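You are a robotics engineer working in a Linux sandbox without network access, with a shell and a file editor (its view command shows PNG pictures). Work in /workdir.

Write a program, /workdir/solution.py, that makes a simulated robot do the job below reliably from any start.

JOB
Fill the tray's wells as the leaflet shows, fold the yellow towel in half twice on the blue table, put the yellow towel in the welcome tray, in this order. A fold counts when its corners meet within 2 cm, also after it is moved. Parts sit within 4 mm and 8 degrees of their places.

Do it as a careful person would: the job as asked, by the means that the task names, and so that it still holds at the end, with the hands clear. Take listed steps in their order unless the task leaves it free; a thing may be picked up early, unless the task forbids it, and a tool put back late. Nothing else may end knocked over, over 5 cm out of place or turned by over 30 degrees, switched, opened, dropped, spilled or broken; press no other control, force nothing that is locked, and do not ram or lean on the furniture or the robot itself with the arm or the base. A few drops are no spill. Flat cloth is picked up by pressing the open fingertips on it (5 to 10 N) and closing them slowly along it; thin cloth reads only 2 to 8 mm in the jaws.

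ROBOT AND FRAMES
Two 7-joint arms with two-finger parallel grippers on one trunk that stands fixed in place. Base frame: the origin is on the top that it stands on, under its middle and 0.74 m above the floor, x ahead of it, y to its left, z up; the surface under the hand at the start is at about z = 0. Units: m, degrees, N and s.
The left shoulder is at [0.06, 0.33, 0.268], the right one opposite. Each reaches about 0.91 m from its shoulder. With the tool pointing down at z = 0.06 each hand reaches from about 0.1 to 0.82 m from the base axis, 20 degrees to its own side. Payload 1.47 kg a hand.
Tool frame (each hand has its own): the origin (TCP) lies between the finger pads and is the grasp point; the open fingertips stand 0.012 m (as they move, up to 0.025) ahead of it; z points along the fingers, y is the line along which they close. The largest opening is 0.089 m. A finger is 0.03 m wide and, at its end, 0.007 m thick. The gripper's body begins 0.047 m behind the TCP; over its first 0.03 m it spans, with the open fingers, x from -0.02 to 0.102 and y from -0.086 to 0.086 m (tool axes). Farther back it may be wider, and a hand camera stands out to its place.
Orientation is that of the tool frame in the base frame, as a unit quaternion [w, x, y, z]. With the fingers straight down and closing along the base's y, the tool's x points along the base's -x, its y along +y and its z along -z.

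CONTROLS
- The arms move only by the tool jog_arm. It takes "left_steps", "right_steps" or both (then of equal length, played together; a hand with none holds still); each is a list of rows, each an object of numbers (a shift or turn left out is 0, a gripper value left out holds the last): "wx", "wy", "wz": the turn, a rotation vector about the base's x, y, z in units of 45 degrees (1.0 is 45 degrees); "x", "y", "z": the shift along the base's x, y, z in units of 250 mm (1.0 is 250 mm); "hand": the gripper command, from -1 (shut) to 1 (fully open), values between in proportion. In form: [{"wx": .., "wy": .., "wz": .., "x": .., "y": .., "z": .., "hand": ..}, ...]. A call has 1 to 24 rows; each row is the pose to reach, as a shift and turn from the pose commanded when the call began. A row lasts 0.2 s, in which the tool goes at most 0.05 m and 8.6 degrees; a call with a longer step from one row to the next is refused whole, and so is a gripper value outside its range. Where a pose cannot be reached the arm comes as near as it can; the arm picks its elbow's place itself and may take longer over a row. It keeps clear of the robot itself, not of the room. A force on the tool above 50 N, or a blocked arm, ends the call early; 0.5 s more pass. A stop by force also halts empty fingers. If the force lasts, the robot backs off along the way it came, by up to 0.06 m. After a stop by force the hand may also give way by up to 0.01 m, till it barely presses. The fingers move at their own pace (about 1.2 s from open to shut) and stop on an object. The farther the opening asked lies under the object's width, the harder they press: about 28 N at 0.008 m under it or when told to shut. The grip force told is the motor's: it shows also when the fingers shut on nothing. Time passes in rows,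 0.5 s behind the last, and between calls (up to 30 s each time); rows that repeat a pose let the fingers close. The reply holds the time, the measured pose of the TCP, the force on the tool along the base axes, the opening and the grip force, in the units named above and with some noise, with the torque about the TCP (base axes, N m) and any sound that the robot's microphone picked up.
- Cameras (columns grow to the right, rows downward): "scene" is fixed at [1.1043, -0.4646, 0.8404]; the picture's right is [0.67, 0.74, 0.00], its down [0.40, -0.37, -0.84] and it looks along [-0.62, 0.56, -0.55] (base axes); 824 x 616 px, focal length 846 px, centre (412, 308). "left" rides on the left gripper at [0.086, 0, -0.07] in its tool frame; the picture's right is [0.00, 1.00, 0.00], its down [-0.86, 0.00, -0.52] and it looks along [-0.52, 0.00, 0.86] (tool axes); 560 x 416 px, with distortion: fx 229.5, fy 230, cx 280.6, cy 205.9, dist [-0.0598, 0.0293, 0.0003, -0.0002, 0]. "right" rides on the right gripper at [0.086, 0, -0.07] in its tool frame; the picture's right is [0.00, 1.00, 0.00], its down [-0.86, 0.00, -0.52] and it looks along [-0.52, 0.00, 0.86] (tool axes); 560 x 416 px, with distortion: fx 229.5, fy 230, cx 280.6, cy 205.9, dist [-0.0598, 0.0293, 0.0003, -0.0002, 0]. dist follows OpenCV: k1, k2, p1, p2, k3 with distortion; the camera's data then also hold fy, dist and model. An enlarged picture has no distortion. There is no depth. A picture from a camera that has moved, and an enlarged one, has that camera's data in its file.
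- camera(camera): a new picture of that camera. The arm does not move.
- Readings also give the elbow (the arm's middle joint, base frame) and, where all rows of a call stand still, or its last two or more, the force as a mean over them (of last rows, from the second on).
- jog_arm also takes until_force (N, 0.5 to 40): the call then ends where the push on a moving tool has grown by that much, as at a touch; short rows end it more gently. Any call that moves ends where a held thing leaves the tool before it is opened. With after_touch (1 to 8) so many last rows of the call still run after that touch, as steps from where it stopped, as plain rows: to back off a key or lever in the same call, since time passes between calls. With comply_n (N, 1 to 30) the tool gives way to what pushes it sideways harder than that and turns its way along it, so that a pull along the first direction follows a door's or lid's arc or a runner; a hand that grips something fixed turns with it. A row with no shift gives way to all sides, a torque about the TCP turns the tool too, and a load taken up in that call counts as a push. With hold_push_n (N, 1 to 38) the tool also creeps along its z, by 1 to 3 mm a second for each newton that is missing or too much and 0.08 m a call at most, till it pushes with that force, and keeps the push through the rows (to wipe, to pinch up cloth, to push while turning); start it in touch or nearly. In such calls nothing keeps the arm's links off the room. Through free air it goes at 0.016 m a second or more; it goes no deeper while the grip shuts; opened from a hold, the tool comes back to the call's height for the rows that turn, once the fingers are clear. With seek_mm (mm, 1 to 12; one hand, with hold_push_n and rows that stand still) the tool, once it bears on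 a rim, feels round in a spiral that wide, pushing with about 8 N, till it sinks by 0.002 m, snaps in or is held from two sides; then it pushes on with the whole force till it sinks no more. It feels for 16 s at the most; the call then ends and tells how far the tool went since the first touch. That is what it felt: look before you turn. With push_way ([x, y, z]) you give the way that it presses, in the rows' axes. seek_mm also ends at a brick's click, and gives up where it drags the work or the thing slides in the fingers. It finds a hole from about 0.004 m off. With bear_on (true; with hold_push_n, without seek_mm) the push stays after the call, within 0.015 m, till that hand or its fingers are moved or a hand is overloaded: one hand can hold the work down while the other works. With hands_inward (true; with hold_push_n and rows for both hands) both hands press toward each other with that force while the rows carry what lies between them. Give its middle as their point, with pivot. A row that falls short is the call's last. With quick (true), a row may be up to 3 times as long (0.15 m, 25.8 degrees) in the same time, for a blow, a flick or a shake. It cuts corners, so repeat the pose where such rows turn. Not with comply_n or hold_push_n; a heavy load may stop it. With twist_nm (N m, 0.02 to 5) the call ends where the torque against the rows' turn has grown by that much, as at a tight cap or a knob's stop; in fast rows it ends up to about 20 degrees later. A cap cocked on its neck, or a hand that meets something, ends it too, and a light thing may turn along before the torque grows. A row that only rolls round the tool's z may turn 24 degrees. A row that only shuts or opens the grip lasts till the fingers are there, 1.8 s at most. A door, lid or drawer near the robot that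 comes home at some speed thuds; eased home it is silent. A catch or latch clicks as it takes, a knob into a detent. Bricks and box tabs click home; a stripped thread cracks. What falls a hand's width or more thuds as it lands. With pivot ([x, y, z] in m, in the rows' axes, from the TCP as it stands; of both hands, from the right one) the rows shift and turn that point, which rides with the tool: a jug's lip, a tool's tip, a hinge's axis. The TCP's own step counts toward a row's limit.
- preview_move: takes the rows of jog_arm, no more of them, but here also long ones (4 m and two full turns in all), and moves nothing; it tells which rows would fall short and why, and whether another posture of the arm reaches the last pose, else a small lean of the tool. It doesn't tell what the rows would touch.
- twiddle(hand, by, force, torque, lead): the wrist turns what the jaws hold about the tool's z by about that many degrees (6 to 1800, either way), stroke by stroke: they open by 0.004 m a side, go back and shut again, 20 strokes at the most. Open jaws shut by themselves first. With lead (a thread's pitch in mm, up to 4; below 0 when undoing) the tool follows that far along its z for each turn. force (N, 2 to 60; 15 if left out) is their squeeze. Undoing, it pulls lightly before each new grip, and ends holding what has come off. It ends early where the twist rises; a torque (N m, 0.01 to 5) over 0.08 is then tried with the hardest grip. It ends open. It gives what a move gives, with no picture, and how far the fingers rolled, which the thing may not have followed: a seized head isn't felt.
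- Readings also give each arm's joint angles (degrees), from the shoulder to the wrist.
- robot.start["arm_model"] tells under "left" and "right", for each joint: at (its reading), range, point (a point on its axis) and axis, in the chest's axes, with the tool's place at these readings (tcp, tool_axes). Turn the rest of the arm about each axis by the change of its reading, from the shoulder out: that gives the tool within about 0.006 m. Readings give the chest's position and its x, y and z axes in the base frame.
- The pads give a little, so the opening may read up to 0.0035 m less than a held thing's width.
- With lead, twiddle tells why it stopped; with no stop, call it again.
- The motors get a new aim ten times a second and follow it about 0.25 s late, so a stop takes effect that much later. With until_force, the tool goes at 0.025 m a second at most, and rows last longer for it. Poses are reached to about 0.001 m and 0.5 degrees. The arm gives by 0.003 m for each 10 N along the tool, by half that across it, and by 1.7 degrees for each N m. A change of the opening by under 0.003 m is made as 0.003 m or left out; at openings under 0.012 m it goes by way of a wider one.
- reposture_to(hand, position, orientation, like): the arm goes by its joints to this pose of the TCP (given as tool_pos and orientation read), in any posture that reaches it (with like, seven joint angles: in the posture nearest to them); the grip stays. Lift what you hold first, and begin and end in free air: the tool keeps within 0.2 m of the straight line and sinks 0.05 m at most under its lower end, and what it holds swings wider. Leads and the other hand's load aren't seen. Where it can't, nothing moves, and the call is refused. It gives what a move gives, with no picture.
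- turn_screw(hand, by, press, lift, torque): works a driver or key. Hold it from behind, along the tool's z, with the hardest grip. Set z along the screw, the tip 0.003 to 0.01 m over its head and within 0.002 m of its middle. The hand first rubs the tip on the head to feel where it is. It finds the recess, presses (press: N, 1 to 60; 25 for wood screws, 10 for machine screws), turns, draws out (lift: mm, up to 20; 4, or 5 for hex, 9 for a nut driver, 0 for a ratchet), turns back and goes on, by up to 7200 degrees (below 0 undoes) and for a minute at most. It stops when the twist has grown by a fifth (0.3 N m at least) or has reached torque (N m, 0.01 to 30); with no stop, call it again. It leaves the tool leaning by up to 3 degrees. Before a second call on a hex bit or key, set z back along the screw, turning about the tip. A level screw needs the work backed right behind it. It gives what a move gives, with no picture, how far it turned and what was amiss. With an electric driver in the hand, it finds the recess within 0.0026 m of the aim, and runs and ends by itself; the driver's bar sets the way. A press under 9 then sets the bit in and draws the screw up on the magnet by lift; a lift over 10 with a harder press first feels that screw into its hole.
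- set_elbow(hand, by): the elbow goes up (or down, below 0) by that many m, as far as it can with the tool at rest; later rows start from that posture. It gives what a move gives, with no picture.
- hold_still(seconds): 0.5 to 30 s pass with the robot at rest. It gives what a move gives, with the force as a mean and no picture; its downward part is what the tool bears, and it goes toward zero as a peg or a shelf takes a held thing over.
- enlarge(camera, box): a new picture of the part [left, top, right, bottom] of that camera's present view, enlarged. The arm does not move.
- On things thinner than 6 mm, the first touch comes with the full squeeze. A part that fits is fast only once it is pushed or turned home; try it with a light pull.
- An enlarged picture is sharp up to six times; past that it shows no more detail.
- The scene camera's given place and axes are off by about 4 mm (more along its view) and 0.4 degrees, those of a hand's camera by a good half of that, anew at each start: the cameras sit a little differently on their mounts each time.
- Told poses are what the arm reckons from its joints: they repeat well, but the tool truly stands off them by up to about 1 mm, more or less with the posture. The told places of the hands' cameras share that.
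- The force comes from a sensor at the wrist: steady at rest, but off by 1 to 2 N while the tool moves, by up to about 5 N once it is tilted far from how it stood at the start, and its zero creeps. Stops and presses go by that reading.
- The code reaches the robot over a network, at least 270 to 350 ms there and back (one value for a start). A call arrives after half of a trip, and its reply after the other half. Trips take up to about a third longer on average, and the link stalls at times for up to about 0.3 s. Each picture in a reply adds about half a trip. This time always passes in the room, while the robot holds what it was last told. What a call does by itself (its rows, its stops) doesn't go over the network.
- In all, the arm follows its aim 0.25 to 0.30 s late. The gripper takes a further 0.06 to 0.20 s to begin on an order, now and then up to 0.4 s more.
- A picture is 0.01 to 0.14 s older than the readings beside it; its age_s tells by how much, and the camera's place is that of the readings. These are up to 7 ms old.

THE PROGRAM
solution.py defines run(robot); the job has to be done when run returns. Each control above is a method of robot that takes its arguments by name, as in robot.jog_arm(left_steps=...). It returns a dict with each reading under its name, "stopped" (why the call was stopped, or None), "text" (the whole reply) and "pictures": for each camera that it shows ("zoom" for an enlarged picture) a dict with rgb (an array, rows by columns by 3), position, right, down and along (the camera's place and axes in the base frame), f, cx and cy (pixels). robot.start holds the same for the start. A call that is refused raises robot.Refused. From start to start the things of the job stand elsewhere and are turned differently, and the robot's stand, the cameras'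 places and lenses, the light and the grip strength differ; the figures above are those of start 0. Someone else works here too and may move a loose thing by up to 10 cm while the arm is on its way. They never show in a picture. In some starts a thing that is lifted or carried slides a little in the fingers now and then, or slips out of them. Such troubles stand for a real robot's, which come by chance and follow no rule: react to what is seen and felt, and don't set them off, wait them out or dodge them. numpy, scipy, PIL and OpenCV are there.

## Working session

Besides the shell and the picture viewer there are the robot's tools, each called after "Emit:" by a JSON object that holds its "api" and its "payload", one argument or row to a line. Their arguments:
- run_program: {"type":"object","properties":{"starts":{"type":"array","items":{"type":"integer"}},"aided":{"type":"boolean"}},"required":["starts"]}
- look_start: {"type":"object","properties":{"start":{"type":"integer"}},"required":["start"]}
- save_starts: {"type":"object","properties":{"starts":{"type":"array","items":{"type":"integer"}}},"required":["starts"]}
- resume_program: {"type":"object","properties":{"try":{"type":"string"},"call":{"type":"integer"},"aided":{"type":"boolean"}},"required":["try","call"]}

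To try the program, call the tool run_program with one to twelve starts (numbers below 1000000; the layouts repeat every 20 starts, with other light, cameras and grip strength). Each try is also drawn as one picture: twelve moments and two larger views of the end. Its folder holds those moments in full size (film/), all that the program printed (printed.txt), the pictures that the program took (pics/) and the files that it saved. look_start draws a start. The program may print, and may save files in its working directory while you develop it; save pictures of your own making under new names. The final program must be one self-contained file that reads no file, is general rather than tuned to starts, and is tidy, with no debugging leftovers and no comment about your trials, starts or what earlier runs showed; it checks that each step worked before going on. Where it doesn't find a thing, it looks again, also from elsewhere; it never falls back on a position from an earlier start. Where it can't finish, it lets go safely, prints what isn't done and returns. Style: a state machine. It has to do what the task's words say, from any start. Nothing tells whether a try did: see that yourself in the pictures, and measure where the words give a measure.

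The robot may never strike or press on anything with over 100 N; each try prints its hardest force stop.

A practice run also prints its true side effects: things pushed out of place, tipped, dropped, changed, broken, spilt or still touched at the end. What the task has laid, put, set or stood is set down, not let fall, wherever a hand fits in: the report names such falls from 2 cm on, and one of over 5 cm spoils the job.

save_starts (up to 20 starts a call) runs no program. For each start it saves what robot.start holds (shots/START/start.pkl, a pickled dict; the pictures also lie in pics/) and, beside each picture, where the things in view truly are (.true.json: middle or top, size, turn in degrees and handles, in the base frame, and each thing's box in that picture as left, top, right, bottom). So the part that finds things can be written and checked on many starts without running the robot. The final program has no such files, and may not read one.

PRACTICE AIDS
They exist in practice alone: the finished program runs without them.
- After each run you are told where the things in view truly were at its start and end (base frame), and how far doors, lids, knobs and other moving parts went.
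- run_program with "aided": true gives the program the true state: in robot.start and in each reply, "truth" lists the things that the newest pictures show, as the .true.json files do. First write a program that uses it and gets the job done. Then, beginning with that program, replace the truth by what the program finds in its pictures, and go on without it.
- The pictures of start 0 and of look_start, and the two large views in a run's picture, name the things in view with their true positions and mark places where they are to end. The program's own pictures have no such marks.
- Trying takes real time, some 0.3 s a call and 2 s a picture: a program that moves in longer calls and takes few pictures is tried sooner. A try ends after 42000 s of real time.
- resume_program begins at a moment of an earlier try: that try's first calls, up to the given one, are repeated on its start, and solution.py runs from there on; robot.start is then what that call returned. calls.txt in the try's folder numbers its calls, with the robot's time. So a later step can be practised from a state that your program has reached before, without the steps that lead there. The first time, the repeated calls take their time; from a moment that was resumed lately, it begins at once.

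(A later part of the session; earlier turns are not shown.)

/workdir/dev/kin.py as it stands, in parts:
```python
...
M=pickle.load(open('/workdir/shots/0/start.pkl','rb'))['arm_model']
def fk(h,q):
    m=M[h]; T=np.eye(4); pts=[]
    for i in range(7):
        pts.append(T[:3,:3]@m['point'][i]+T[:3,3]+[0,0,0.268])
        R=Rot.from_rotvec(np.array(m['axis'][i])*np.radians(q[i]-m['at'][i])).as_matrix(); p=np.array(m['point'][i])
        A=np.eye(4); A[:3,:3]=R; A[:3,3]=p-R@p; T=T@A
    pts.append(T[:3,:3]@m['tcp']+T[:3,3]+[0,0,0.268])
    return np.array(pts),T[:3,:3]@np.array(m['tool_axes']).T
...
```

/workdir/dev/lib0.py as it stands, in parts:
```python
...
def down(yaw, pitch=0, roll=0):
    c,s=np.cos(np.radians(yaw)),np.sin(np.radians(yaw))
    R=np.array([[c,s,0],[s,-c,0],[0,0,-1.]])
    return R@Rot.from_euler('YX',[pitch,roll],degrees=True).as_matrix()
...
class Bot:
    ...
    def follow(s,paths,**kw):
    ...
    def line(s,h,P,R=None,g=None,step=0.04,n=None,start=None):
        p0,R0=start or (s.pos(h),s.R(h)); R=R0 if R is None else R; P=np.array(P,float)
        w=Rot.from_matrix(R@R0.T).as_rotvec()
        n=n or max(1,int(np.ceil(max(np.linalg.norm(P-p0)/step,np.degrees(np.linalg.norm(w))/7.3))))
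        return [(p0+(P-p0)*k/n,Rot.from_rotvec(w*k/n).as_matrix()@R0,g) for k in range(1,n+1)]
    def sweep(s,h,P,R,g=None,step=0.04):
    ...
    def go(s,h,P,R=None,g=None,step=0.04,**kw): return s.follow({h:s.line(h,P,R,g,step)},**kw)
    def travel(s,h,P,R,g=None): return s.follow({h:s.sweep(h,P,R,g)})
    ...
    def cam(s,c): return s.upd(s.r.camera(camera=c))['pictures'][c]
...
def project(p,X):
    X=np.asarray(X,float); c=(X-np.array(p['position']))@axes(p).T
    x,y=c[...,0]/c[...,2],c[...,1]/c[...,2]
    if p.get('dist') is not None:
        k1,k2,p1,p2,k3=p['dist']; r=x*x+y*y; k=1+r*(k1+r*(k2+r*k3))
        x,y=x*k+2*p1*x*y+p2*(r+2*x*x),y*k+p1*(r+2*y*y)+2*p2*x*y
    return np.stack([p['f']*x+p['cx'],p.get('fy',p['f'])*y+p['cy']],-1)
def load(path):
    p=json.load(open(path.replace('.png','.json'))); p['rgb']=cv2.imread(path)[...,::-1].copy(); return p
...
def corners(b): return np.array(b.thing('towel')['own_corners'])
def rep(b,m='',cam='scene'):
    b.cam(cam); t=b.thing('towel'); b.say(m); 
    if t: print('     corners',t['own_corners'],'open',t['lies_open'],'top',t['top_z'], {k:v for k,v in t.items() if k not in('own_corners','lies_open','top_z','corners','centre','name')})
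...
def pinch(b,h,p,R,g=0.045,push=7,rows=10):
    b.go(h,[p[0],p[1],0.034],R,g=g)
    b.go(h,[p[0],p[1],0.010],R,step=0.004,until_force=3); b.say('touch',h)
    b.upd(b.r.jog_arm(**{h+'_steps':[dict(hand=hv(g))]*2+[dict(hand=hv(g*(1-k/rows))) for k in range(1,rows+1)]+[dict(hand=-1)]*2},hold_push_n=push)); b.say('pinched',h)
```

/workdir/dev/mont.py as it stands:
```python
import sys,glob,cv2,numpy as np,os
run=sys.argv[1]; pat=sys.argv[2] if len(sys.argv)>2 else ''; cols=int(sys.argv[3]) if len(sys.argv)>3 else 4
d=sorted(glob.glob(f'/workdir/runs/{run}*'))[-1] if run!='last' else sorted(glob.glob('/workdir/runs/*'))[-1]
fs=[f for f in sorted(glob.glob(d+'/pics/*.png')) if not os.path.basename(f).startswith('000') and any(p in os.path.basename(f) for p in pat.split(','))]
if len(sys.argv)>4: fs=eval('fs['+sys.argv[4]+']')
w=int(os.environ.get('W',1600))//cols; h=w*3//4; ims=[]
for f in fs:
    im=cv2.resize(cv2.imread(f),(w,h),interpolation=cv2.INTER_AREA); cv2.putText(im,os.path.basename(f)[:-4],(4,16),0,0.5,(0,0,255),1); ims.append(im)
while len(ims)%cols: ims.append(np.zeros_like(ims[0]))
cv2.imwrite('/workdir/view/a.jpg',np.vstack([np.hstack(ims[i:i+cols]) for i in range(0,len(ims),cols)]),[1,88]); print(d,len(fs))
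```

Emit:
{"api": "run_program", "payload": {
  "starts": [3,7,13,16],
  "aided": true
}}

```text
start 3: the program ran to its end; ended at 20 s after 8 calls; force stops 0; side effects: none; picture: runs/007_start3/film.png
truly, at the start (base frame, m): oak welcome tray middle [0.278, 0.709, 0.017], turned 125.0 degrees; blue tooth tumbler middle [0.201, 0.076, 0.043], turned -2.0 degrees; little shampoo bottle middle [0.461, 0.031, 0.039], turned 49.0 degrees; little gel bottle middle [0.186, -0.256, 0.043], turned 174.0 degrees; little lotion bottle middle [0.175, -0.148, 0.046], turned -123.0 degrees; wrapped rose soap middle [0.432, -0.107, 0.031], turned 125.0 degrees; yellow towel middle [0.329, 0.279, 0.022], its own corners [[0.257, 0.205, 0.01], [0.336, 0.366, 0.003], [0.34, 0.299, 0.065], [0.427, 0.148, 0.003]], 25% lying open; welcome tray top [0.256, 0.74, 0.006], turned 125.0 degrees
truly, at the end (base frame, m): oak welcome tray middle [0.278, 0.709, 0.017], turned 125.0 degrees; blue tooth tumbler middle [0.201, 0.076, 0.043], turned -2.0 degrees; little shampoo bottle middle [0.461, 0.031, 0.039], turned 49.0 degrees; little gel bottle middle [0.186, -0.256, 0.043], turned 174.0 degrees; little lotion bottle middle [0.175, -0.148, 0.046], turned -123.0 degrees; wrapped rose soap middle [0.432, -0.107, 0.031], turned 125.0 degrees; yellow towel middle [0.329, 0.279, 0.022], its own corners [[0.257, 0.205, 0.01], [0.336, 0.366, 0.003], [0.34, 0.299, 0.065], [0.427, 0.148, 0.003]], 25% lying open; welcome tray top [0.256, 0.74, 0.006], turned 125.0 degrees
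begin 9916.21216249466
  like [-85.  -42.   30.4 149.2  21.2  70.  -19. ] 1.1109723862821263e-17
[8s/20s] repost | l [0.25, 0.5499, 0.22] o=0.0888 F=[-0.1, -0.2, -0.1]
     [-84.2, -41.6, 29.8, 149.1, 20.6, 70.0, -18.3] [0.07, 0.1679, 0.5169]
[9s/24s] in | l [0.1906, 0.4601, 0.1991] o=0.0888 F=[0.0, 0.3, 0.1]
     [-74.4, -70.3, 23.0, 165.6, 21.8, 83.6, -18.6] [0.01, 0.0741, 0.4119]
[10s/28s] down | l [0.1898, 0.46, 0.1213] o=0.0888 F=[0.0, -0.2, -0.2]
     [-70.1, -66.7, 30.5, 176.8, 29.8, 69.8, -18.1] [0.0, 0.0851, 0.425]
[12s/32s] up | l [0.1892, 0.4599, 0.1996] o=0.0888 F=[0.2, 0.0, 0.1]
     [-74.6, -70.3, 22.8, 165.5, 21.6, 83.8, -18.8] [0.011, 0.074, 0.4118]
[15s/39s] out | l [0.3998, 0.4012, 0.22] o=0.0888 F=[-0.3, 0.6, 0.2]
     [-66.3, -36.1, 47.0, 140.0, 27.7, 68.6, -26.5] [0.0379, 0.1831, 0.5261]
[18s/49s] right | l [0.3012, 0.0987, 0.2199] o=0.0888 F=[-0.1, 0.2, 0.0]
     [-26.0, -52.5, 55.5, 139.9, 41.2, 79.8, -33.3] [-0.1139, 0.197, 0.4699]
   stopped: stopped in row 3 (left hand): the arm was blocked (upper arm on something outside); the co
[20s/53s] near | l [0.28, 0.1121, 0.2155] o=0.0888 F=[0.2, 0.4, 0.2]
     [-21.5, -56.0, 52.0, 144.3, 41.4, 81.3, -33.0] [-0.1339, 0.209, 0.4591]
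end 9969.095757722855

start 7: the program ran to its end; ended at 20 s after 8 calls; force stops 0; side effects: none; picture: runs/007_start7/film.png
truly, at the start (base frame, m): oak welcome tray middle [0.259, 0.708, 0.017], turned -23.0 degrees; blue tooth tumbler middle [0.122, -0.016, 0.043], turned -131.0 degrees; little shampoo bottle middle [0.467, 0.087, 0.039], turned 137.0 degrees; little gel bottle middle [0.47, -0.152, 0.043], turned -100.0 degrees; little lotion bottle middle [0.299, 0.036, 0.046], turned -69.0 degrees; wrapped rose soap middle [0.261, -0.236, 0.031], turned -153.0 degrees; yellow towel middle [0.303, 0.252, 0.022], its own corners [[0.211, 0.206, 0.009], [0.332, 0.335, 0.003], [0.331, 0.266, 0.062], [0.358, 0.098, 0.003]], 26% lying open; blue table top [0.17, 0.3, 0.0], turned 90.0 degrees; welcome tray top [0.294, 0.693, 0.006], turned -23.0 degrees
truly, at the end (base frame, m): oak welcome tray middle [0.259, 0.708, 0.017], turned -23.0 degrees; blue tooth tumbler middle [0.122, -0.016, 0.043], turned -131.0 degrees; little shampoo bottle middle [0.467, 0.087, 0.039], turned 137.0 degrees; little gel bottle middle [0.47, -0.152, 0.043], turned -100.0 degrees; little lotion bottle middle [0.299, 0.036, 0.046], turned -69.0 degrees; wrapped rose soap middle [0.261, -0.236, 0.031], turned -153.0 degrees; yellow towel middle [0.303, 0.252, 0.022], its own corners [[0.211, 0.206, 0.009], [0.332, 0.335, 0.003], [0.331, 0.266, 0.062], [0.358, 0.098, 0.003]], 26% lying open; blue table top [0.17, 0.3, 0.0], turned 90.0 degrees; welcome tray top [0.294, 0.693, 0.006], turned -23.0 degrees
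begin 9916.328616380692
  like [-85.  -42.   30.4 149.2  21.2  70.  -19. ] 1.1109723862821263e-17
[8s/18s] repost | l [0.2504, 0.5498, 0.2197] o=0.0887 F=[-0.1, 0.1, 0.3]
     [-84.1, -41.7, 29.6, 149.2, 20.7, 69.8, -18.4] [0.0689, 0.167, 0.5169]
[9s/23s] in | l [0.1896, 0.4599, 0.2] o=0.0887 F=[0.1, 0.2, 0.5]
     [-74.4, -70.7, 22.6, 165.7, 21.6, 83.7, -18.7] [0.0089, 0.074, 0.4111]
[10s/27s] down | l [0.1902, 0.4604, 0.1203] o=0.0887 F=[-0.2, 0.1, 0.3]
     [-69.9, -66.9, 30.6, 177.0, 30.0, 69.5, -18.1] [-0.0011, 0.0849, 0.425]
[12s/30s] up | l [0.1895, 0.46, 0.2002] o=0.0887 F=[-0.1, 0.3, 0.1]
     [-74.5, -70.6, 22.6, 165.6, 21.6, 83.8, -18.8] [0.0099, 0.0741, 0.4112]
[14s/36s] out | l [0.4005, 0.3997, 0.2199] o=0.0887 F=[-0.4, 0.4, 0.4]
     [-67.4, -36.1, 48.3, 139.3, 27.6, 69.4, -26.0] [0.0409, 0.1821, 0.525]
[17s/44s] right | l [0.2992, 0.1, 0.22] o=0.0887 F=[-0.1, 0.2, 0.2]
     [-25.4, -53.2, 54.8, 140.7, 41.7, 79.8, -33.6] [-0.1169, 0.198, 0.4679]
   stopped: stopped in row 3 (left hand): the arm was blocked (upper arm on something outside); the co
[19s/48s] near | l [0.2936, 0.1103, 0.2154] o=0.0887 F=[-0.3, 0.0, 0.3]
     [-23.6, -53.8, 53.1, 143.1, 41.5, 79.6, -34.0] [-0.1229, 0.204, 0.466]
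end 9964.708384513855

start 13: the program ran to its end; ended at 19 s after 8 calls; force stops 0; side effects: none; picture: runs/007_start13/film.png
truly, at the start (base frame, m): oak welcome tray middle [0.267, 0.703, 0.017], turned 8.0 degrees; blue tooth tumbler middle [0.44, -0.139, 0.043], turned -30.0 degrees; little shampoo bottle middle [0.325, -0.061, 0.039], turned 120.0 degrees; little gel bottle middle [0.428, 0.031, 0.043], turned 80.0 degrees; little lotion bottle middle [0.353, -0.204, 0.046], turned -16.0 degrees; wrapped rose soap middle [0.476, 0.057, 0.031], turned 74.0 degrees; yellow towel middle [0.368, 0.191, 0.023], its own corners [[0.289, 0.127, 0.009], [0.384, 0.276, 0.003], [0.38, 0.21, 0.065], [0.447, 0.05, 0.003]], 25% lying open; welcome tray top [0.305, 0.709, 0.006], turned 8.0 degrees
truly, at the end (base frame, m): oak welcome tray middle [0.267, 0.703, 0.017], turned 8.0 degrees; blue tooth tumbler middle [0.44, -0.139, 0.043], turned -30.0 degrees; little shampoo bottle middle [0.325, -0.061, 0.039], turned 120.0 degrees; little gel bottle middle [0.428, 0.031, 0.043], turned 80.0 degrees; little lotion bottle middle [0.353, -0.204, 0.046], turned -16.0 degrees; wrapped rose soap middle [0.476, 0.057, 0.031], turned 74.0 degrees; yellow towel middle [0.368, 0.191, 0.023], its own corners [[0.289, 0.127, 0.009], [0.384, 0.276, 0.003], [0.38, 0.21, 0.065], [0.447, 0.05, 0.003]], 25% lying open; blue table top [0.17, 0.3, 0.0], turned 90.0 degrees; welcome tray top [0.305, 0.709, 0.006], turned 8.0 degrees
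begin 9916.242478847504
  like [-85.  -42.   30.4 149.2  21.2  70.  -19. ] 1.1109723862821263e-17
[7s/18s] repost | l [0.25, 0.5502, 0.22] o=0.0888 F=[0.4, 0.0, 0.0]
     [-84.1, -41.5, 29.6, 149.1, 20.5, 69.8, -18.3] [0.0691, 0.168, 0.5181]
[9s/23s] in | l [0.1899, 0.46, 0.1997] o=0.0888 F=[0.2, -0.1, -0.2]
     [-74.3, -70.4, 22.6, 165.6, 21.6, 83.6, -18.7] [0.0089, 0.0741, 0.4121]
[10s/26s] down | l [0.1902, 0.4596, 0.1206] o=0.0888 F=[0.2, 0.4, 0.0]
     [-69.8, -66.8, 30.5, 176.9, 29.9, 69.7, -18.1] [-0.0018, 0.085, 0.4252]
[11s/29s] up | l [0.1892, 0.46, 0.1993] o=0.0888 F=[0.3, 0.1, -0.2]
     [-74.6, -70.3, 22.7, 165.6, 21.6, 83.7, -18.9] [0.0109, 0.0739, 0.4117]
[14s/34s] out | l [0.401, 0.4002, 0.2202] o=0.0888 F=[0.2, 0.1, -0.2]
     [-67.0, -35.9, 47.9, 139.4, 27.6, 69.0, -25.8] [0.0399, 0.1831, 0.526]
[16s/42s] right | l [0.2992, 0.1003, 0.2203] o=0.0888 F=[0.3, -0.2, -0.2]
     [-25.3, -53.1, 54.9, 140.5, 41.3, 79.9, -33.7] [-0.1169, 0.1989, 0.468]
   stopped: stopped in row 2 (left hand): the arm was blocked (upper arm on something outside); the co
[18s/46s] near | l [0.2931, 0.1111, 0.2148] o=0.0888 F=[0.1, 0.3, -0.1]
     [-23.6, -53.7, 53.1, 143.1, 41.3, 79.6, -33.8] [-0.122, 0.2039, 0.4671]
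end 9962.560123682022

start 16: the program ran to its end; ended at 19 s after 8 calls; force stops 0; side effects: none; picture: runs/007_start16/film.png
truly, at the start (base frame, m): oak welcome tray middle [0.245, 0.663, 0.017], turned -13.0 degrees; blue tooth tumbler middle [0.191, -0.031, 0.043], turned 49.0 degrees; little shampoo bottle middle [0.366, -0.19, 0.039], turned -7.0 degrees; little gel bottle middle [0.293, -0.229, 0.043], turned 1.0 degrees; little lotion bottle middle [0.428, 0.33, 0.046], turned 33.0 degrees; wrapped rose soap middle [0.201, -0.158, 0.031], turned 164.0 degrees; yellow towel middle [0.276, 0.247, 0.022], its own corners [[0.206, 0.172, 0.009], [0.276, 0.337, 0.003], [0.279, 0.273, 0.064], [0.379, 0.121, 0.003]], 26% lying open; welcome tray top [0.282, 0.655, 0.006], turned -13.0 degrees
truly, at the end (base frame, m): oak welcome tray middle [0.245, 0.663, 0.017], turned -13.0 degrees; blue tooth tumbler middle [0.191, -0.031, 0.043], turned 49.0 degrees; little shampoo bottle middle [0.366, -0.19, 0.039], turned -7.0 degrees; little gel bottle middle [0.293, -0.229, 0.043], turned 1.0 degrees; little lotion bottle middle [0.428, 0.33, 0.046], turned 33.0 degrees; wrapped rose soap middle [0.201, -0.158, 0.031], turned 164.0 degrees; yellow towel middle [0.276, 0.247, 0.022], its own corners [[0.206, 0.172, 0.009], [0.276, 0.337, 0.003], [0.279, 0.273, 0.064], [0.379, 0.121, 0.003]], 26% lying open; blue table top [0.17, 0.3, 0.0], turned 90.0 degrees; welcome tray top [0.282, 0.655, 0.006], turned -13.0 degrees
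begin 9916.108773946762
  like [-85.  -42.   30.4 149.2  21.2  70.  -19. ] 1.1109723862821263e-17
[7s/17s] repost | l [0.2501, 0.5499, 0.2201] o=0.0887 F=[0.1, -0.2, 0.1]
     [-84.1, -41.7, 29.6, 149.2, 20.7, 69.8, -18.4] [0.0689, 0.167, 0.5168]
[9s/22s] in | l [0.1898, 0.4602, 0.1993] o=0.0887 F=[0.1, -0.1, 0.5]
     [-74.4, -70.6, 22.7, 165.7, 21.7, 83.6, -18.8] [0.0102, 0.0741, 0.4109]
[10s/25s] down | l [0.1902, 0.4595, 0.1202] o=0.0887 F=[0.4, -0.4, 0.2]
     [-69.8, -67.0, 30.6, 177.0, 30.1, 69.7, -18.1] [-0.0019, 0.084, 0.4241]
[12s/29s] up | l [0.1893, 0.4603, 0.1997] o=0.0887 F=[0.4, 0.0, -0.4]
     [-74.6, -70.4, 22.6, 165.6, 21.6, 83.8, -18.9] [0.01, 0.074, 0.4121]
[14s/34s] out | l [0.4007, 0.3994, 0.2208] o=0.0887 F=[0.4, -0.2, -0.1]
     [-66.3, -35.6, 47.3, 139.3, 27.1, 69.1, -25.7] [0.039, 0.185, 0.527]
[17s/42s] right | l [0.299, 0.1001, 0.2199] o=0.0887 F=[0.3, -0.7, 0.0]
     [-25.3, -53.1, 54.9, 140.6, 41.4, 79.8, -33.3] [-0.1169, 0.199, 0.468]
   stopped: stopped in row 3 (left hand): the arm was blocked (upper arm on something outside); the co
[19s/49s] near | l [0.2941, 0.1118, 0.2152] o=0.0887 F=[-0.1, 0.0, 0.1]
     [-23.6, -53.6, 52.9, 143.1, 41.2, 79.5, -33.8] [-0.122, 0.205, 0.4672]
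end 9964.698922634125
```

```bash
cd /workdir/dev; cat > t2.py <<'EOF'
from kin import *
def jac(h,q):
    m=M[h]; T=np.eye(4); ps=[];ax=[]
    for i in range(7):
        ps.append(T[:3,:3]@m['point'][i]+T[:3,3]); ax.append(T[:3,:3]@m['axis'][i])
        R=Rot.from_rotvec(np.array(m['axis'][i])*np.radians(q[i]-m['at'][i])).as_matrix(); p=np.array(m['point'][i])
        A=np.eye(4); A[:3,:3]=R; A[:3,3]=p-R@p; T=T@A
    tcp=T[:3,:3]@m['tcp']+T[:3,3]; ps=np.array(ps); ax=np.array(ax)
    return np.r_[np.cross(ax,tcp-ps).T,ax.T],tcp+[0,0,.268],T[:3,:3]@np.array(m['tool_axes']).T
def sim(h,q,path):
    q=np.array(q,float)
    for P,R,g in path:
        for it in range(4):
            J,p,RR=jac(h,q); e=np.r_[P-p,Rot.from_matrix(R@RR.T).as_rotvec()]
            q+=np.degrees(np.linalg.pinv(J)@e)
    return q
class F(Bot):
    def __init__(s,h,q): s.h=h; s.q=q
    def pos(s,h): return fk(h,s.q)[0][-1]
    def R(s,h): return fk(h,s.q)[1]
Q=[[-84.2, -41.6, 29.8, 149.1, 20.6, 70.0, -18.3],[-74.4, -70.3, 23.0, 165.6, 21.8, 83.6, -18.6],[-70.1, -66.7, 30.5, 176.8, 29.8, 69.8, -18.1],[-74.6, -70.3, 22.8, 165.5, 21.6, 83.8, -18.8],[-66.3, -36.1, 47.0, 140.0, 27.7, 68.6, -26.5],[-26.0, -52.5, 55.5, 139.9, 41.2, 79.8, -33.3]]
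T=[('l',[0.19,0.46,0.20],50),('l',[0.19,0.46,0.12],50),('l',[0.19,0.46,0.20],50),('s',[0.4,0.4,0.22],10),('s',[0.3,0.1,0.22],-40)]
for q0,q1,(k,P,y) in zip(Q,Q[1:],T):
    f=F('left',q0); path=(f.line if k=='l' else f.sweep)('left',P,down(y))
    print(np.round(sim('left',q0,path),1),q1)
q0=[-58.1,-18.6,23.6,114.7,7.3,82.6,143.3]; f=F('left',q0); print(np.round(sim('left',q0,f.line('left',[0.2697,0.6438,0.2456])),1),[-65.1,-18.5,7.9,132.6,2.7,65.9,121.2])
q0=[-66.5, -37.7, 1.0, 159.7, 0.8, 58.2, 113.8]; f=F('left',q0); print(np.round(sim('left',q0,f.sweep('left',[0.2227, 0.6257, 0.1707],down(90))),1),[-46.0, -22.4, -14.8, 148.2, -6.7, 53.7, 34.2])
q0=[-46.0, -22.4, -14.8, 148.2, -6.7, 53.7, 34.2]; f=F('left',q0); print(np.round(sim('left',q0,f.sweep('left',[0.2713, 0.5756, 0.17],down(0))),1),[-25.8, -26.5, -22.6, 150.4, -12.4, 55.0, -38.8])
EOF
python3 t2.py; cd ..; cat > solution.py <<'EOF'
import sys; sys.path.insert(0,'/workdir/dev')
from kin import *
def run(robot):
    b=Bot(robot); h='right'
    b.go(h,[0.34,0.10,0.54]); b.go(h,[0.34,-0.25,0.15],step=0.03); rep(b,'laid'); C=corners(b)
    h='left'; c=C[1]; inward=np.array([0,-1.,0]); p=c+0.02*inward
    R=down(0)
    b.travel(h,[p[0],p[1],0.2],R); b.cam(h)
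    pinch(b,h,p,R); b.cam(h)
    R=down(0)
    b.follow({'left':b.line('left',[0.33,0.22,0.33],R,n=12),'right':b.line('right',[0.33,-0.22,0.33],R,n=12)}); rep(b,'up')
    b.follow({'left':b.line('left',[0.33,0.29,0.33],R,n=14),'right':b.line('right',[0.33,-0.29,0.33],R,n=14)},until_force=2.5); rep(b,'stretched')
    yl,yr=b.pos('left')[1]-0.005,b.pos('right')[1]+0.005
    b.follow({'left':b.line('left',[0.46,yl,0.30],R,n=5),'right':b.line('right',[0.46,yr,0.30],R,n=5)})
    b.follow({'left':b.line('left',[0.22,yl,0.05],down(0,-25),n=12),'right':b.line('right',[0.22,yr,0.05],down(0,-25),n=12)}); rep(b,'laid'); print(b.last['left_elbow'],b.last['right_elbow'])
EOF
```

```text
[-74.5 -70.2  22.9 165.4  21.6  83.7 -18.9] [-74.4, -70.3, 23.0, 165.6, 21.8, 83.6, -18.6]
[-69.9 -67.   30.8 177.1  30.2  69.5 -18.3] [-70.1, -66.7, 30.5, 176.8, 29.8, 69.8, -18.1]
[-74.8 -70.3  23.1 165.4  21.8  83.8 -19.1] [-74.6, -70.3, 22.8, 165.5, 21.6, 83.8, -18.8]
[-66.8 -36.1  47.6 139.7  27.8  69.  -26. ] [-66.3, -36.1, 47.0, 140.0, 27.7, 68.6, -26.5]
[-25.6 -52.6  55.  140.3  41.3  79.8 -33.5] [-26.0, -52.5, 55.5, 139.9, 41.2, 79.8, -33.3]
[-65.9 -18.6   8.8 132.6   2.9  65.8 121.1] [-65.1, -18.5, 7.9, 132.6, 2.7, 65.9, 121.2]
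[-46.2 -22.4 -14.5 148.2  -6.8  53.7  34.4] [-46.0, -22.4, -14.8, 148.2, -6.7, 53.7, 34.2]
[-26.  -26.5 -22.5 150.5 -12.1  54.9 -39.3] [-25.8, -26.5, -22.6, 150.4, -12.4, 55.0, -38.8]
```

Emit:
{"api": "resume_program", "payload": {
  "try": "runs/006_start1",
  "call": 80,
  "aided": true
}}

```text
start 1: the program ran to its end; ended at 277 s after 16 calls; force stops 0; side effects: face towel is still touched; picture: runs/008_start1/film.png
truly, at the start (base frame, m): oak welcome tray middle [0.244, 0.678, 0.017], turned 78.0 degrees; blue tooth tumbler middle [0.172, 0.04, 0.043], turned -26.0 degrees; little shampoo bottle middle [0.265, 0.028, 0.039], turned 55.0 degrees; little gel bottle middle [0.367, -0.09, 0.043], turned -115.0 degrees; little lotion bottle middle [0.479, 0.158, 0.046], turned -24.0 degrees; wrapped rose soap middle [0.322, 0.038, 0.031], turned 79.0 degrees; yellow towel middle [0.284, 0.238, 0.022], its own corners [[0.196, 0.189, 0.009], [0.313, 0.321, 0.003], [0.296, 0.258, 0.064], [0.343, 0.087, 0.003]], 25% lying open; blue table top [0.17, 0.3, 0.0], turned 90.0 degrees; welcome tray top [0.251, 0.715, 0.006], turned 78.0 degrees
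truly, at the end (base frame, m): oak welcome tray middle [0.244, 0.683, 0.017], turned 78.0 degrees; blue tooth tumbler middle [0.109, 0.605, 0.049], turned -12.0 degrees; little shampoo bottle middle [0.174, 0.591, 0.045], turned 47.0 degrees; little gel bottle middle [0.227, 0.581, 0.049], turned -94.0 degrees; little lotion bottle middle [0.277, 0.57, 0.052], turned -16.0 degrees; wrapped rose soap middle [0.35, 0.556, 0.041], turned 79.0 degrees; yellow towel middle [0.329, -0.185, 0.015], its own corners [[0.432, -0.355, 0.003], [0.323, 0.051, 0.006], [0.397, -0.01, 0.014], [0.208, -0.286, 0.022]], 36% lying open; blue table top [0.17, 0.3, 0.0], turned 90.0 degrees; welcome tray top [0.252, 0.72, 0.006], turned 78.0 degrees
   !! right hand out of reach, approached as far as the arm can: row 1 (row 1: the arm is stretched; short by 0.03 m and 0.0 degrees)
[247s/45s] laid | l [0.4207, 0.5502, 0.2999] o=0.064 F=[-0.3, -0.3, -0.6] | r [0.3393, -0.2501, 0.149] o=0.0039 F=[0.2, 0.1, 0.2]
     corners [[0.408, -0.172, 0.003], [0.314, -0.1, 0.003], [0.408, 0.025, 0.003], [0.342, -0.251, 0.119]] open 0.31 top 0.135 {}
   stopped: stopped in row 3 (left hand): the force on the tool changed by as much as was asked; the c
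[256s/133s] touch | l [0.3155, -0.1243, 0.0362] o=0.0455 F=[-0.4, 0.4, 3.9]
[262s/201s] pinched | l [0.3162, -0.1253, 0.0376] o=0.0036 F=[0.2, 0.1, 7.2]
   !! stopped in row 12 (left hand): the held thing left the tool; the commanded pose is now the measured one
   stopped: stopped in row 12 (left hand): the held thing left the tool; the commanded pose is now the
[266s/246s] up | l [0.3277, 0.1947, 0.3035] o=0.0 F=[0.0, -0.1, -0.2] | r [0.3306, -0.2227, 0.3162] o=0.0039 F=[0.3, 0.2, 0.0]
     corners [[0.29, -0.261, 0.047], [0.354, 0.087, 0.006], [0.401, 0.007, 0.003], [0.332, -0.223, 0.286]] open 0.25 top 0.301 {}
[271s/293s] stretched | l [0.3298, 0.2897, 0.3298] o=0.0 F=[-0.5, -0.4, -0.4] | r [0.3301, -0.2896, 0.3301] o=0.0039 F=[-0.1, 0.3, -0.3]
     corners [[0.292, -0.342, 0.059], [0.346, 0.061, 0.006], [0.399, -0.017, 0.003], [0.332, -0.291, 0.3]] open 0.26 top 0.315 {}
[277s/355s] laid | l [0.2189, 0.2849, 0.0499] o=0.0 F=[-0.3, 0.0, -0.3] | r [0.2193, -0.2848, 0.0494] o=0.0039 F=[0.4, 0.5, 0.4]
     corners [[0.432, -0.355, 0.003], [0.323, 0.051, 0.006], [0.397, -0.009, 0.015], [0.208, -0.286, 0.022]] open 0.36 top 0.049 {}
[0.0189, 0.3339, 0.5631] [0.022, -0.3459, 0.5629]
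```

```bash
cd /workdir; python3 dev/mont.py last '' 3 -6:
```

```text
/workdir/runs/008_start1 6
```

View /workdir/view/a.jpg

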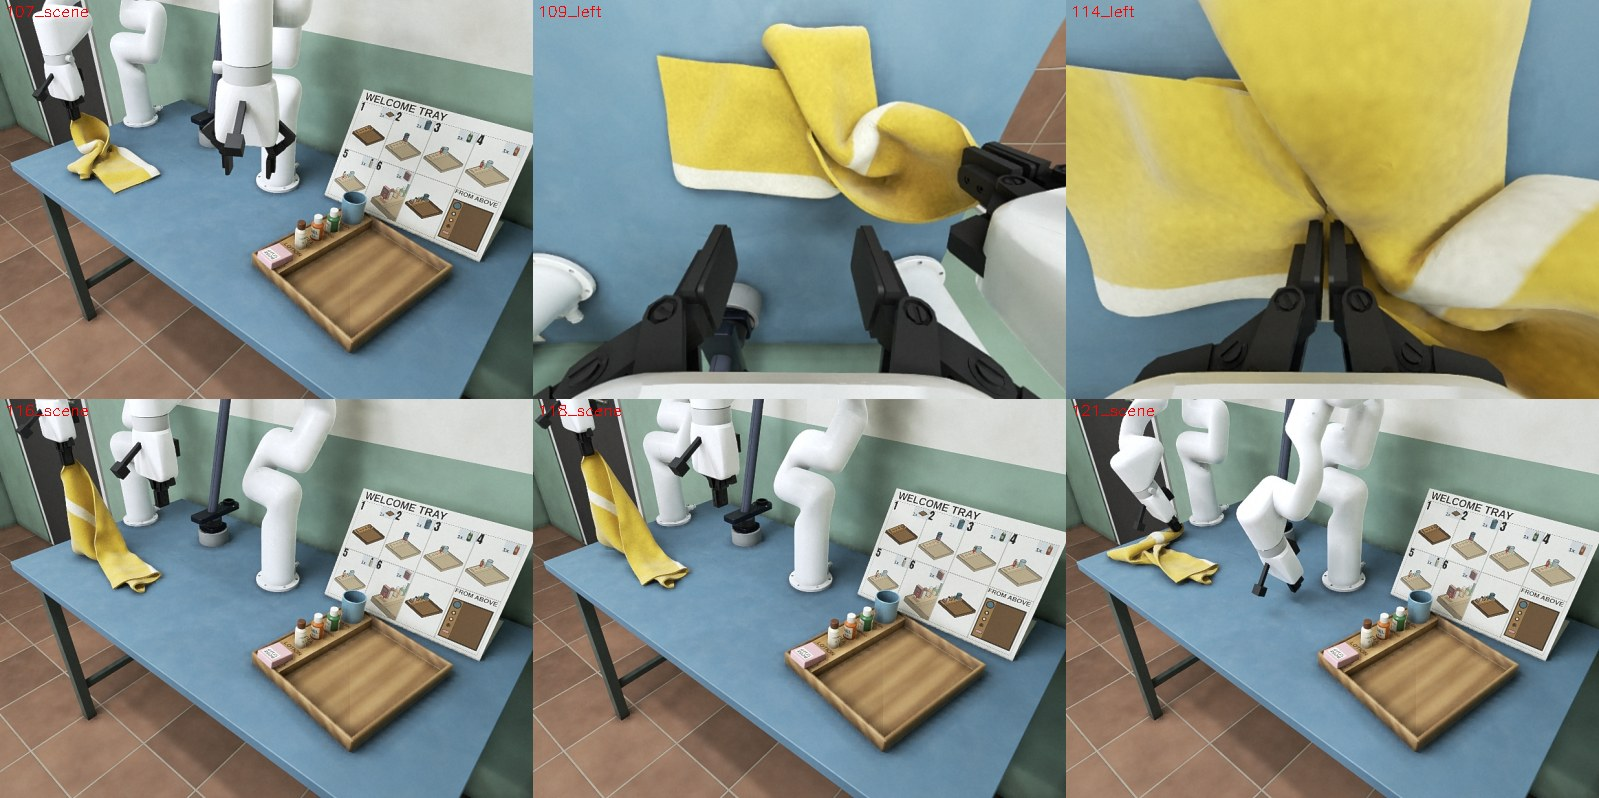

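```bash
cd /workdir/dev; cat > t3.py <<'EOF'
from lib0 import *
ims=[]
for s in [0,7,8,10]:
    p=pickle.load(open(f'/workdir/shots/{s}/start.pkl','rb'))['pictures']['scene']
    im=p['rgb'][...,::-1].copy()
    for x,col in [(0,(0,0,255)),(-0.05,(0,255,0)),(-0.1,(255,0,0))]:
        for z in np.arange(0,0.8,0.1):
            uv=project(p,[x,0,z]).astype(int); cv2.circle(im,tuple(map(int,uv)),3,col,-1)
    u=int(project(p,[0,0,0.2])[0]); u=max(0,u-150); ims.append(im[:420,u:u+300])
cv2.imwrite('/workdir/view/a.jpg',np.hstack(ims))
EOF
python3 t3.py
```

```text
(no output)
```

View /workdir/view/a.jpg

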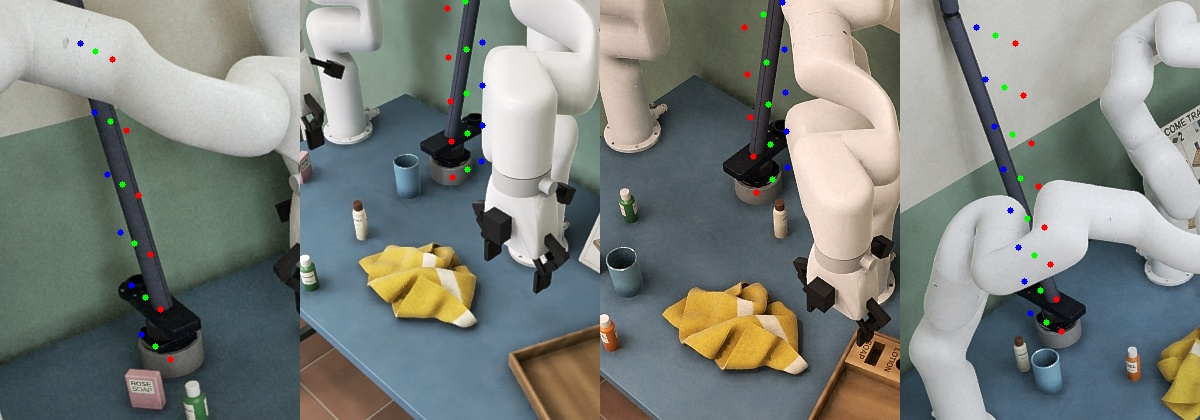

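```bash
cd /workdir/dev; cat > p1_motion.py <<'EOF'
import itertools
from collections import namedtuple

import cv2
import numpy as np
from scipy import ndimage
from scipy.optimize import least_squares
from scipy.spatial.transform import Rotation

# ----------------------------------------------------------------------------
# Geometry
# ----------------------------------------------------------------------------

HANDS = ("left", "right")
SIDE = {"left": 1.0, "right": -1.0}
SHOULDER = {"left": np.array([0.06, 0.33]), "right": np.array([0.06, -0.33])}
FULL_OPENING = 0.089
ELBOW_MIN_X = -0.03          # farther back, the elbow would meet the wall
UP = np.array([0.0, 0.0, 1.0])

Pose = namedtuple("Pose", "p R")


class Setback(Exception):
    """A step did not work; the state machine looks again and retries."""


def wrap(angle, period=360.0):
    return (angle + period / 2) % period - period / 2


def heading(v):
    return float(np.degrees(np.arctan2(v[1], v[0])))


def direction(angle):
    return np.array([np.cos(np.radians(angle)), np.sin(np.radians(angle))])


def unit(v):
    return np.asarray(v, float) / max(np.linalg.norm(v), 1e-12)


def at(xy, z):
    return np.array([xy[0], xy[1], z], float)


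def turn(vector):
    """Rotation matrix of a rotation vector in degrees."""
    return Rotation.from_rotvec(vector, degrees=True).as_matrix()


def turn_between(R0, R1):
    """Rotation vector (degrees) that takes orientation R0 to R1."""
    return Rotation.from_matrix(R1 @ R0.T).as_rotvec(degrees=True)


def downward(yaw, pitch=0.0, roll=0.0):
    """Fingers down, the camera side (tool x) toward yaw; pitch swings the tips to that side."""
    c, s = direction(yaw)
    level = np.array([[c, s, 0.0], [s, -c, 0.0], [0.0, 0.0, -1.0]])
    return level @ turn([0.0, pitch, 0.0]) @ turn([roll, 0.0, 0.0])


def azimuth(hand, p):
    return heading(np.asarray(p)[:2] - SHOULDER[hand])


def tip_reach(opening):
    """How far the fingertips stand ahead of the TCP at this opening."""
    sine = -0.151 + opening / 0.11
    return 0.025 - 0.055 * (0.9885 - np.sqrt(1 - sine ** 2))


def rows_between(a, b, step):
    angle = np.linalg.norm(turn_between(a.R, b.R))
    return max(1, int(np.ceil(max(np.linalg.norm(b.p - a.p) / step, angle / 7.5))))


def line(a, b, step=0.04, rows=None):
    """Poses along the straight way from a to b, without a."""
    rows = rows or rows_between(a, b, step)
    spin = turn_between(a.R, b.R)
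    return [Pose(a.p + (b.p - a.p) * k / rows, turn(spin * k / rows) @ a.R) for k in range(1, rows + 1)]


def polyline(poses, step=0.04):
    return [pose for a, b in zip(poses, poses[1:]) for pose in line(a, b, step)]


def arc(hand, a, b, bulge=0.0):
    """A way from a to b round the shoulder that never winds the wrist past its stop."""
    def polar(pose):
        lean = Rotation.align_vectors([pose.R[:, 2]], [-UP])[0]
        angle = azimuth(hand, pose.p)
        wrist = wrap(heading(lean.inv().apply(pose.R[:, 0])) - angle)
        radius = np.linalg.norm(pose.p[:2] - SHOULDER[hand])
        return np.array([angle, radius, pose.p[2], wrist, *lean.as_rotvec(degrees=True)])

    first, last = polar(a), polar(b)

    def pose_at(u):
        c = first + (last - first) * u
        radius = c[1] + max(0.0, bulge - c[1]) * min(1.0, 4 * u, 4 * (1 - u))
        return Pose(at(SHOULDER[hand] + radius * direction(c[0]), c[2]), turn(c[4:]) @ downward(c[0] + c[3]))

    fine = [pose_at(u) for u in np.linspace(0, 1, 41)]
    effort = [max(np.linalg.norm(n.p - m.p) / 0.045, np.linalg.norm(turn_between(m.R, n.R)) / 7.5, 1e-6)
              for m, n in zip(fine, fine[1:])]
    total = np.concatenate([[0.0], np.cumsum(effort)])
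    marks = np.linspace(0, total[-1], int(np.ceil(total[-1])) + 1)[1:]
    return [pose_at(u) for u in np.interp(marks, total, np.linspace(0, 1, 41))]


# ----------------------------------------------------------------------------
# Arms
# ----------------------------------------------------------------------------

class ArmModel:
    """Foresees an arm's joints along a path, for many postures at once."""

    def __init__(self, hand, model, chest):
        self.hand = hand
        self.zero = np.array(model["at"])
        self.limits = np.array(model["range"])
        self.points = np.array(model["point"]) + chest
        self.axes = np.array([unit(axis) for axis in model["axis"]])
        self.tcp = np.array(model["tcp"]) + chest
        self.tool = Rotation.from_matrix(np.array(model["tool_axes"]).T).as_matrix()
        self.cross = np.array([np.cross(np.eye(3), axis) for axis in self.axes])

    def forward(self, q):
        """Joint points, joint axes, TCP and tool orientation for postures q (n by 7)."""
        angles = np.radians(q - self.zero)[:, :, None, None]
        spins = np.eye(3) + np.sin(angles) * self.cross + (1 - np.cos(angles)) * (self.cross @ self.cross)
        R, shift = np.tile(np.eye(3), (len(q), 1, 1)), np.zeros((len(q), 3))
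        points, axes = [], []
        for j in range(7):
            points.append(R @ self.points[j] + shift)
            axes.append(R @ self.axes[j])
            R = R @ spins[:, j]
            shift = points[-1] - R @ self.points[j]
        return np.stack(points, 1), np.stack(axes, 1), R @ self.tcp + shift, R @ self.tool

    def solve(self, q, pose, rounds=2, keep_first=False):
        """Least joint motion from q toward the pose, as the arm itself moves; also the miss."""
        q = q.copy()
        for done in range(rounds + 1):
            points, axes, tcp, R = self.forward(q)
            error = np.hstack([pose.p - tcp, Rotation.from_matrix(pose.R @ R.transpose(0, 2, 1)).as_rotvec()])
            if done == rounds:
                return q, np.linalg.norm(error * [1, 1, 1, 0.1, 0.1, 0.1], axis=1)
            Jt = np.concatenate([np.cross(axes, tcp[:, None] - points), axes], 2)
            if keep_first:
                Jt[:, 0] = 0.0
            gram = Jt.transpose(0, 2, 1) @ Jt + 1e-6 * np.eye(6)
            step = np.degrees(Jt @ np.linalg.solve(gram, error[..., None]))[..., 0]
            q += step / np.maximum(1.0, np.abs(step).max(1, keepdims=True) / 25.0)

    def margin(self, q):
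        """Room (m) left to the wall, the post and the joint stops; below 0 there is none."""
        points = self.forward(q)[0]
        elbow = points[:, 3]
        wall = np.minimum(elbow[:, 0] - ELBOW_MIN_X, points[:, 2, 0] - ELBOW_MIN_X + 0.04)
        post = np.hypot(elbow[:, 0] - 0.02 + 0.16 * elbow[:, 2], elbow[:, 1]) - 0.09
        stops = np.minimum(q - self.limits[:, 0], self.limits[:, 1] - q).min(1)
        stretch = q[:, 3] - 22.0
        return np.min([wall, post, (stops - 1.5) * 0.004, stretch * 0.002, elbow[:, 2] - 0.33], 0)

    def postures(self, pose):
        """Elbow-up postures that reach the pose, with the elbow swung to various sides."""
        sign = -SIDE[self.hand]
        toward = azimuth(self.hand, pose.p - 0.25 * pose.R[:, 2])
        swings = np.arange(-105.0, 106.0, 15.0)
        q = np.zeros((len(swings), 7))
        q[:] = [0.0, -15.0, 0.0, 115.0, 0.0, 70.0, -sign * wrap(heading(pose.R[:, 1]) + 90.0 - toward)]
        q[:, 0], q[:, 2] = sign * (toward + swings), -sign * swings * 0.8
        q, miss = self.solve(q, pose, rounds=14, keep_first=True)
        q[:, 6] = wrap(q[:, 6])
        return q[(miss < 0.001) & (self.margin(q) > 0) & (np.abs(q[:, 4]) < 120) & (q[:, 5] > 5)]

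    def trace(self, q, path):
        """The postures at the end of a jogged path and the least margin on the way."""
        margin = np.full(len(q), 1.0)
        for pose in path:
            q, miss = self.solve(q, pose)
            margin = np.minimum(margin, np.where(miss < 0.004, self.margin(q), -1.0))
        return q, margin

    def best_posture(self, path, near):
        """The posture at path[0] from which the rest is safest to jog, or None."""
        q = self.postures(path[0])
        if not len(q):
            return None
        margin = np.minimum(self.margin(q), self.trace(q, path[1:])[1])
        merit = np.minimum(margin, 0.04) - 5e-5 * np.abs(q - near).sum(1) - 1e-4 * np.abs(q[:, 4])
        merit[margin <= 0] = -np.inf
        return q[np.argmax(merit)] if np.isfinite(merit.max()) else None

    def joint_route(self, q0, q1):
        """Postures to pass on a joint move from q0 to q1 that stays high and off the wall."""
        ends = self.forward(np.array([q0, q1]))[2]
        floor = ends[:, 2].min() - 0.025
        vias = []
        for q, p in zip((q0, q1), ends):
            angle = np.clip(azimuth(self.hand, p), -60.0, 60.0)
            pose = Pose(at(SHOULDER[self.hand] + 0.44 * direction(angle), ends[:, 2].max() + 0.03),
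                        downward(angle + SIDE[self.hand] * np.clip(q[6], -150, 150)))
            options = self.postures(pose)
            vias.append([options[np.argmin(np.abs(options - q).sum(1))]] if len(options) else [])
        for stops in ([], vias[0], vias[1], vias[0] + vias[1]):
            route, allowed = [], min(0.0, self.margin(q0[None])[0]) - 0.004
            for a, b in zip([q0] + stops, stops + [q1]):
                q = np.linspace(a, b, 17)
                tcp = self.forward(q)[2]
                if self.margin(q).min() < allowed or tcp[:, 2].min() < floor:
                    break
                wide = np.linalg.norm(tcp - np.linspace(tcp[0], tcp[-1], 17), axis=1).max() > 0.15
                route += [q[8], b] if wide else [b]
            else:
                return route
        return None


class Body:
    """The robot's controls, in base-frame poses and openings."""

    def __init__(self, robot):
        self.robot = robot
        self.state = robot.start
        chest = np.array(robot.start["chest position"])
        self.arms = {hand: ArmModel(hand, robot.start["arm_model"][hand], chest) for hand in HANDS}

    def call(self, control, **arguments):
        try:
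            reply = getattr(self.robot, control)(**arguments)
        except self.robot.Refused as refusal:
            raise Setback(f"{control} was refused: {refusal}") from None
        if "left_tool_pos" in reply:
            self.state = reply
        return reply

    def pose(self, hand):
        w, x, y, z = self.state[hand + "_orientation"]
        return Pose(np.array(self.state[hand + "_tool_pos"]), Rotation.from_quat([x, y, z, w]).as_matrix())

    def joints(self, hand):
        return np.array(self.state[hand + "_joint angles"])

    def opening(self, hand):
        return self.state[hand + "_opening"]

    def force(self, hand):
        return np.array(self.state[hand + "_ft_force"])

    def rows(self, hand, path, opening=None):
        here, rows = self.pose(hand), []
        for pose in path:
            values = np.concatenate([(pose.p - here.p) / 0.25, turn_between(here.R, pose.R) / 45.0])
            rows.append(dict(zip(("x", "y", "z", "wx", "wy", "wz"), values.tolist())))
            if opening is not None:
                rows[-1]["hand"] = self.grip_value(opening)
        return rows

    @staticmethod
    def grip_value(opening):
        return float(np.clip(2 * opening / FULL_OPENING - 1, -1, 1))

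    def jog(self, paths, opening=None, **options):
        """Plays the hands' paths together. True if an until_force touch ended them."""
        length = max(len(path) for path in paths.values())
        paths = {hand: path + path[-1:] * (length - len(path)) for hand, path in paths.items()}
        for first in range(0, length, 23):
            steps = {}
            for hand, path in paths.items():
                part = path[first:first + 23]
                lead_in = line(self.pose(hand), part[0], step=0.049)[:-1]
                steps[hand + "_steps"] = self.rows(hand, lead_in[:1] + part, opening)
            longest = max(map(len, steps.values()))
            steps = {key: rows + rows[-1:] * (longest - len(rows)) for key, rows in steps.items()}
            stopped = self.call("jog_arm", **steps, **options)["stopped"]
            if stopped and "until_force" in options and "as was asked" in stopped:
                return True
            if stopped:
                raise Setback(stopped.split(";")[0])
            for hand, path in paths.items():
                if np.linalg.norm(self.pose(hand).p - path[first:first + 23][-1].p) > 0.012:
                    raise Setback(f"the {hand} hand fell short of its aim")
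        return False

    def move(self, targets, opening=None, step=0.04, **options):
        """Straight moves of one or both hands that end together."""
        rows = max(rows_between(self.pose(hand), pose, step) for hand, pose in targets.items())
        paths = {hand: line(self.pose(hand), pose, rows=rows) for hand, pose in targets.items()}
        return self.jog(paths, opening, **options)

    def shifted(self, hand, shift):
        here = self.pose(hand)
        return Pose(here.p + shift, here.R)

    def grip(self, hands, opening):
        self.call("jog_arm", **{hand + "_steps": [{"hand": self.grip_value(opening)}] for hand in hands})

    def can_do(self, hand, path):
        return self.arms[hand].best_posture(path, self.joints(hand)) is not None

    def travel(self, plans, opening=None):
        """Takes each hand through free air to plan[0], in a posture fit for the rest of its plan."""
        paths = {}
        for hand, plan in plans.items():
            arm, q = self.arms[hand], self.joints(hand)[None]
            allowed = min(0.0, arm.margin(q)[0]) - 0.003
            for bulge in (0.0, 0.42):
                path = arc(hand, self.pose(hand), plan[0], bulge)
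                end, margin = arm.trace(q, path)
                if margin[0] > allowed and arm.trace(end, plan)[1][0] > 0.003:
                    paths[hand] = path
                    break
            else:
                self.reposture(hand, plan)
                if opening is not None:
                    paths[hand] = plan[:1]
        if paths:
            self.jog(paths, opening)

    def reposture(self, hand, plan):
        arm = self.arms[hand]
        goal = arm.best_posture(plan, self.joints(hand))
        route = None if goal is None else arm.joint_route(self.joints(hand), goal)
        if route is None:
            raise Setback(f"the {hand} arm has no safe way there")
        _, _, tcps, turns = arm.forward(np.array(route))
        poses = [Pose(p, R) for p, R in zip(tcps[:-1], turns[:-1])] + plan[:1]
        for q, pose in zip(route, poses):
            x, y, z, w = Rotation.from_matrix(pose.R).as_quat().tolist()
            reply = self.call("reposture_to", hand=hand, position=pose.p.tolist(),
                              orientation=[w, x, y, z], like=q.tolist())
            if reply["stopped"]:
                raise Setback(reply["stopped"].split(";")[0])
EOF
cat > dbg.py <<'EOF'
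import time, numpy as np, pickle, json, os
class Spy:
    """dev wrapper: logs every call to log.txt, keeps truth"""
    def __init__(s,robot):
        s._r=robot; s.start=robot.start; s.Refused=robot.Refused; s.t0=time.time(); s.f=open('log.txt','w'); s.truth={}; s.n=0; s.last=robot.start; s._tr(robot.start); s.lastpic=None
    def _tr(s,r):
        for t in r.get('truth') or []: s.truth[t['name']]=t
    def thing(s,n): return next(t for k,t in s.truth.items() if n in k)
    def log(s,*a): print(*a,file=s.f,flush=True)
    def __getattr__(s,name):
        def f(**k):
            s.n+=1
            d={a:(len(v) if a.endswith('steps') else v) for a,v in k.items() if a not in('like','orientation','position')}
            try: r=getattr(s._r,name)(**k)
            except s.Refused as e: s.log(s.n,name,d,'REFUSED',e); raise
            s._tr(r); x=''
            if 'left_tool_pos' in r:
                s.last=r
                for h in ('left','right'):
                    if h+'_steps' in k or k.get('hand')==h: x+=f" |{h[0]} {r[h+'_tool_pos']} o={r[h+'_opening']} F={r[h+'_ft_force']} e={r[h+'_elbow'][0]:.2f}"
            ex=[l[:150] for l in r['text'].split('\n') if any(w in l for w in ['reach','sound','heard','short','stopped','first touch','hardest'])]
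            s.log(f"{s.n} t={s.last['t']:.0f}/{time.time()-s.t0:.0f}",name,d,x,*ex)
            if r.get('pictures') and r.get('truth'):
                import glob
                fs=sorted(glob.glob('pics/*.png'))
                if fs: json.dump(r['truth'],open(fs[-1].replace('.png','.true.json'),'w'))
            return r
        return f
    def towel(s,m='',cam='scene',show=True):
        s.camera(camera=cam); t=s.thing('towel'); C=np.array(t['own_corners'])
        msg=f"[{s.last['t']:.0f}/{time.time()-s.t0:.0f}] {m} C={(C*1000).round().astype(int).tolist()} open={t['lies_open']} top={t['top_z']} o={s.last['left_opening']},{s.last['right_opening']}"
        s.log(msg)
        if show: print(msg,flush=True)
        return C
EOF
cat > t4.py <<'EOF'
from p1_motion import *
import pickle,time
S=pickle.load(open('/workdir/shots/1/start.pkl','rb'))
A={h:ArmModel(h,S['arm_model'][h],np.array(S['chest position'])) for h in HANDS}
np.set_printoptions(precision=2,suppress=True,linewidth=150)
q0=np.array(S['left_joint angles']); print(A['left'].forward(q0[None])[2],S['left_tool_pos'])
for p,y in [([0.19,0.46],50),([0.113,0.508],80),([0.3,0.37],0),([0.2,0.1],-40),([0.45,-0.26],-40),([0.3,0.85],60),([0.066,0.123],-60)]:
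    t=time.time(); path=polyline([Pose(at(p,0.2),downward(y)),Pose(at(p,0.2),downward(y)),Pose(at(p,0.06),downward(y))])
    q=A['left'].best_posture(path,q0); t1=time.time()-t
    print(p,len(A['left'].postures(path[0])),q,None if q is None else A['left'].trace(q[None],path)[1],round(t1,3))
    if q is not None: r=A['left'].joint_route(q0,q); print('   route',None if r is None else len(r)); q0=q
EOF
python3 t4.py
```

```text
[[0.4  0.52 0.35]] [0.3997, 0.5238, 0.3456]
[0.19, 0.46] 2 None None 0.008
[0.113, 0.508] 4 None None 0.007
[0.3, 0.37] 0 None None 0.004
[0.2, 0.1] 6 [ 73.67 -41.28 -13.53 155.72  -9.8   65.08  27.58] [0.04] 0.007
   route 2
[0.45, -0.26] 0 None None 0.004
[0.3, 0.85] 7 [-65.22  20.97   0.    94.29  -0.    64.75  -5.22] [0.14] 0.008
   route 2
[0.066, 0.123] 6 [133.34 -70.47 -34.62 161.65 -32.47  85.82  63.  ] [0.01] 0.007
   route 2
```

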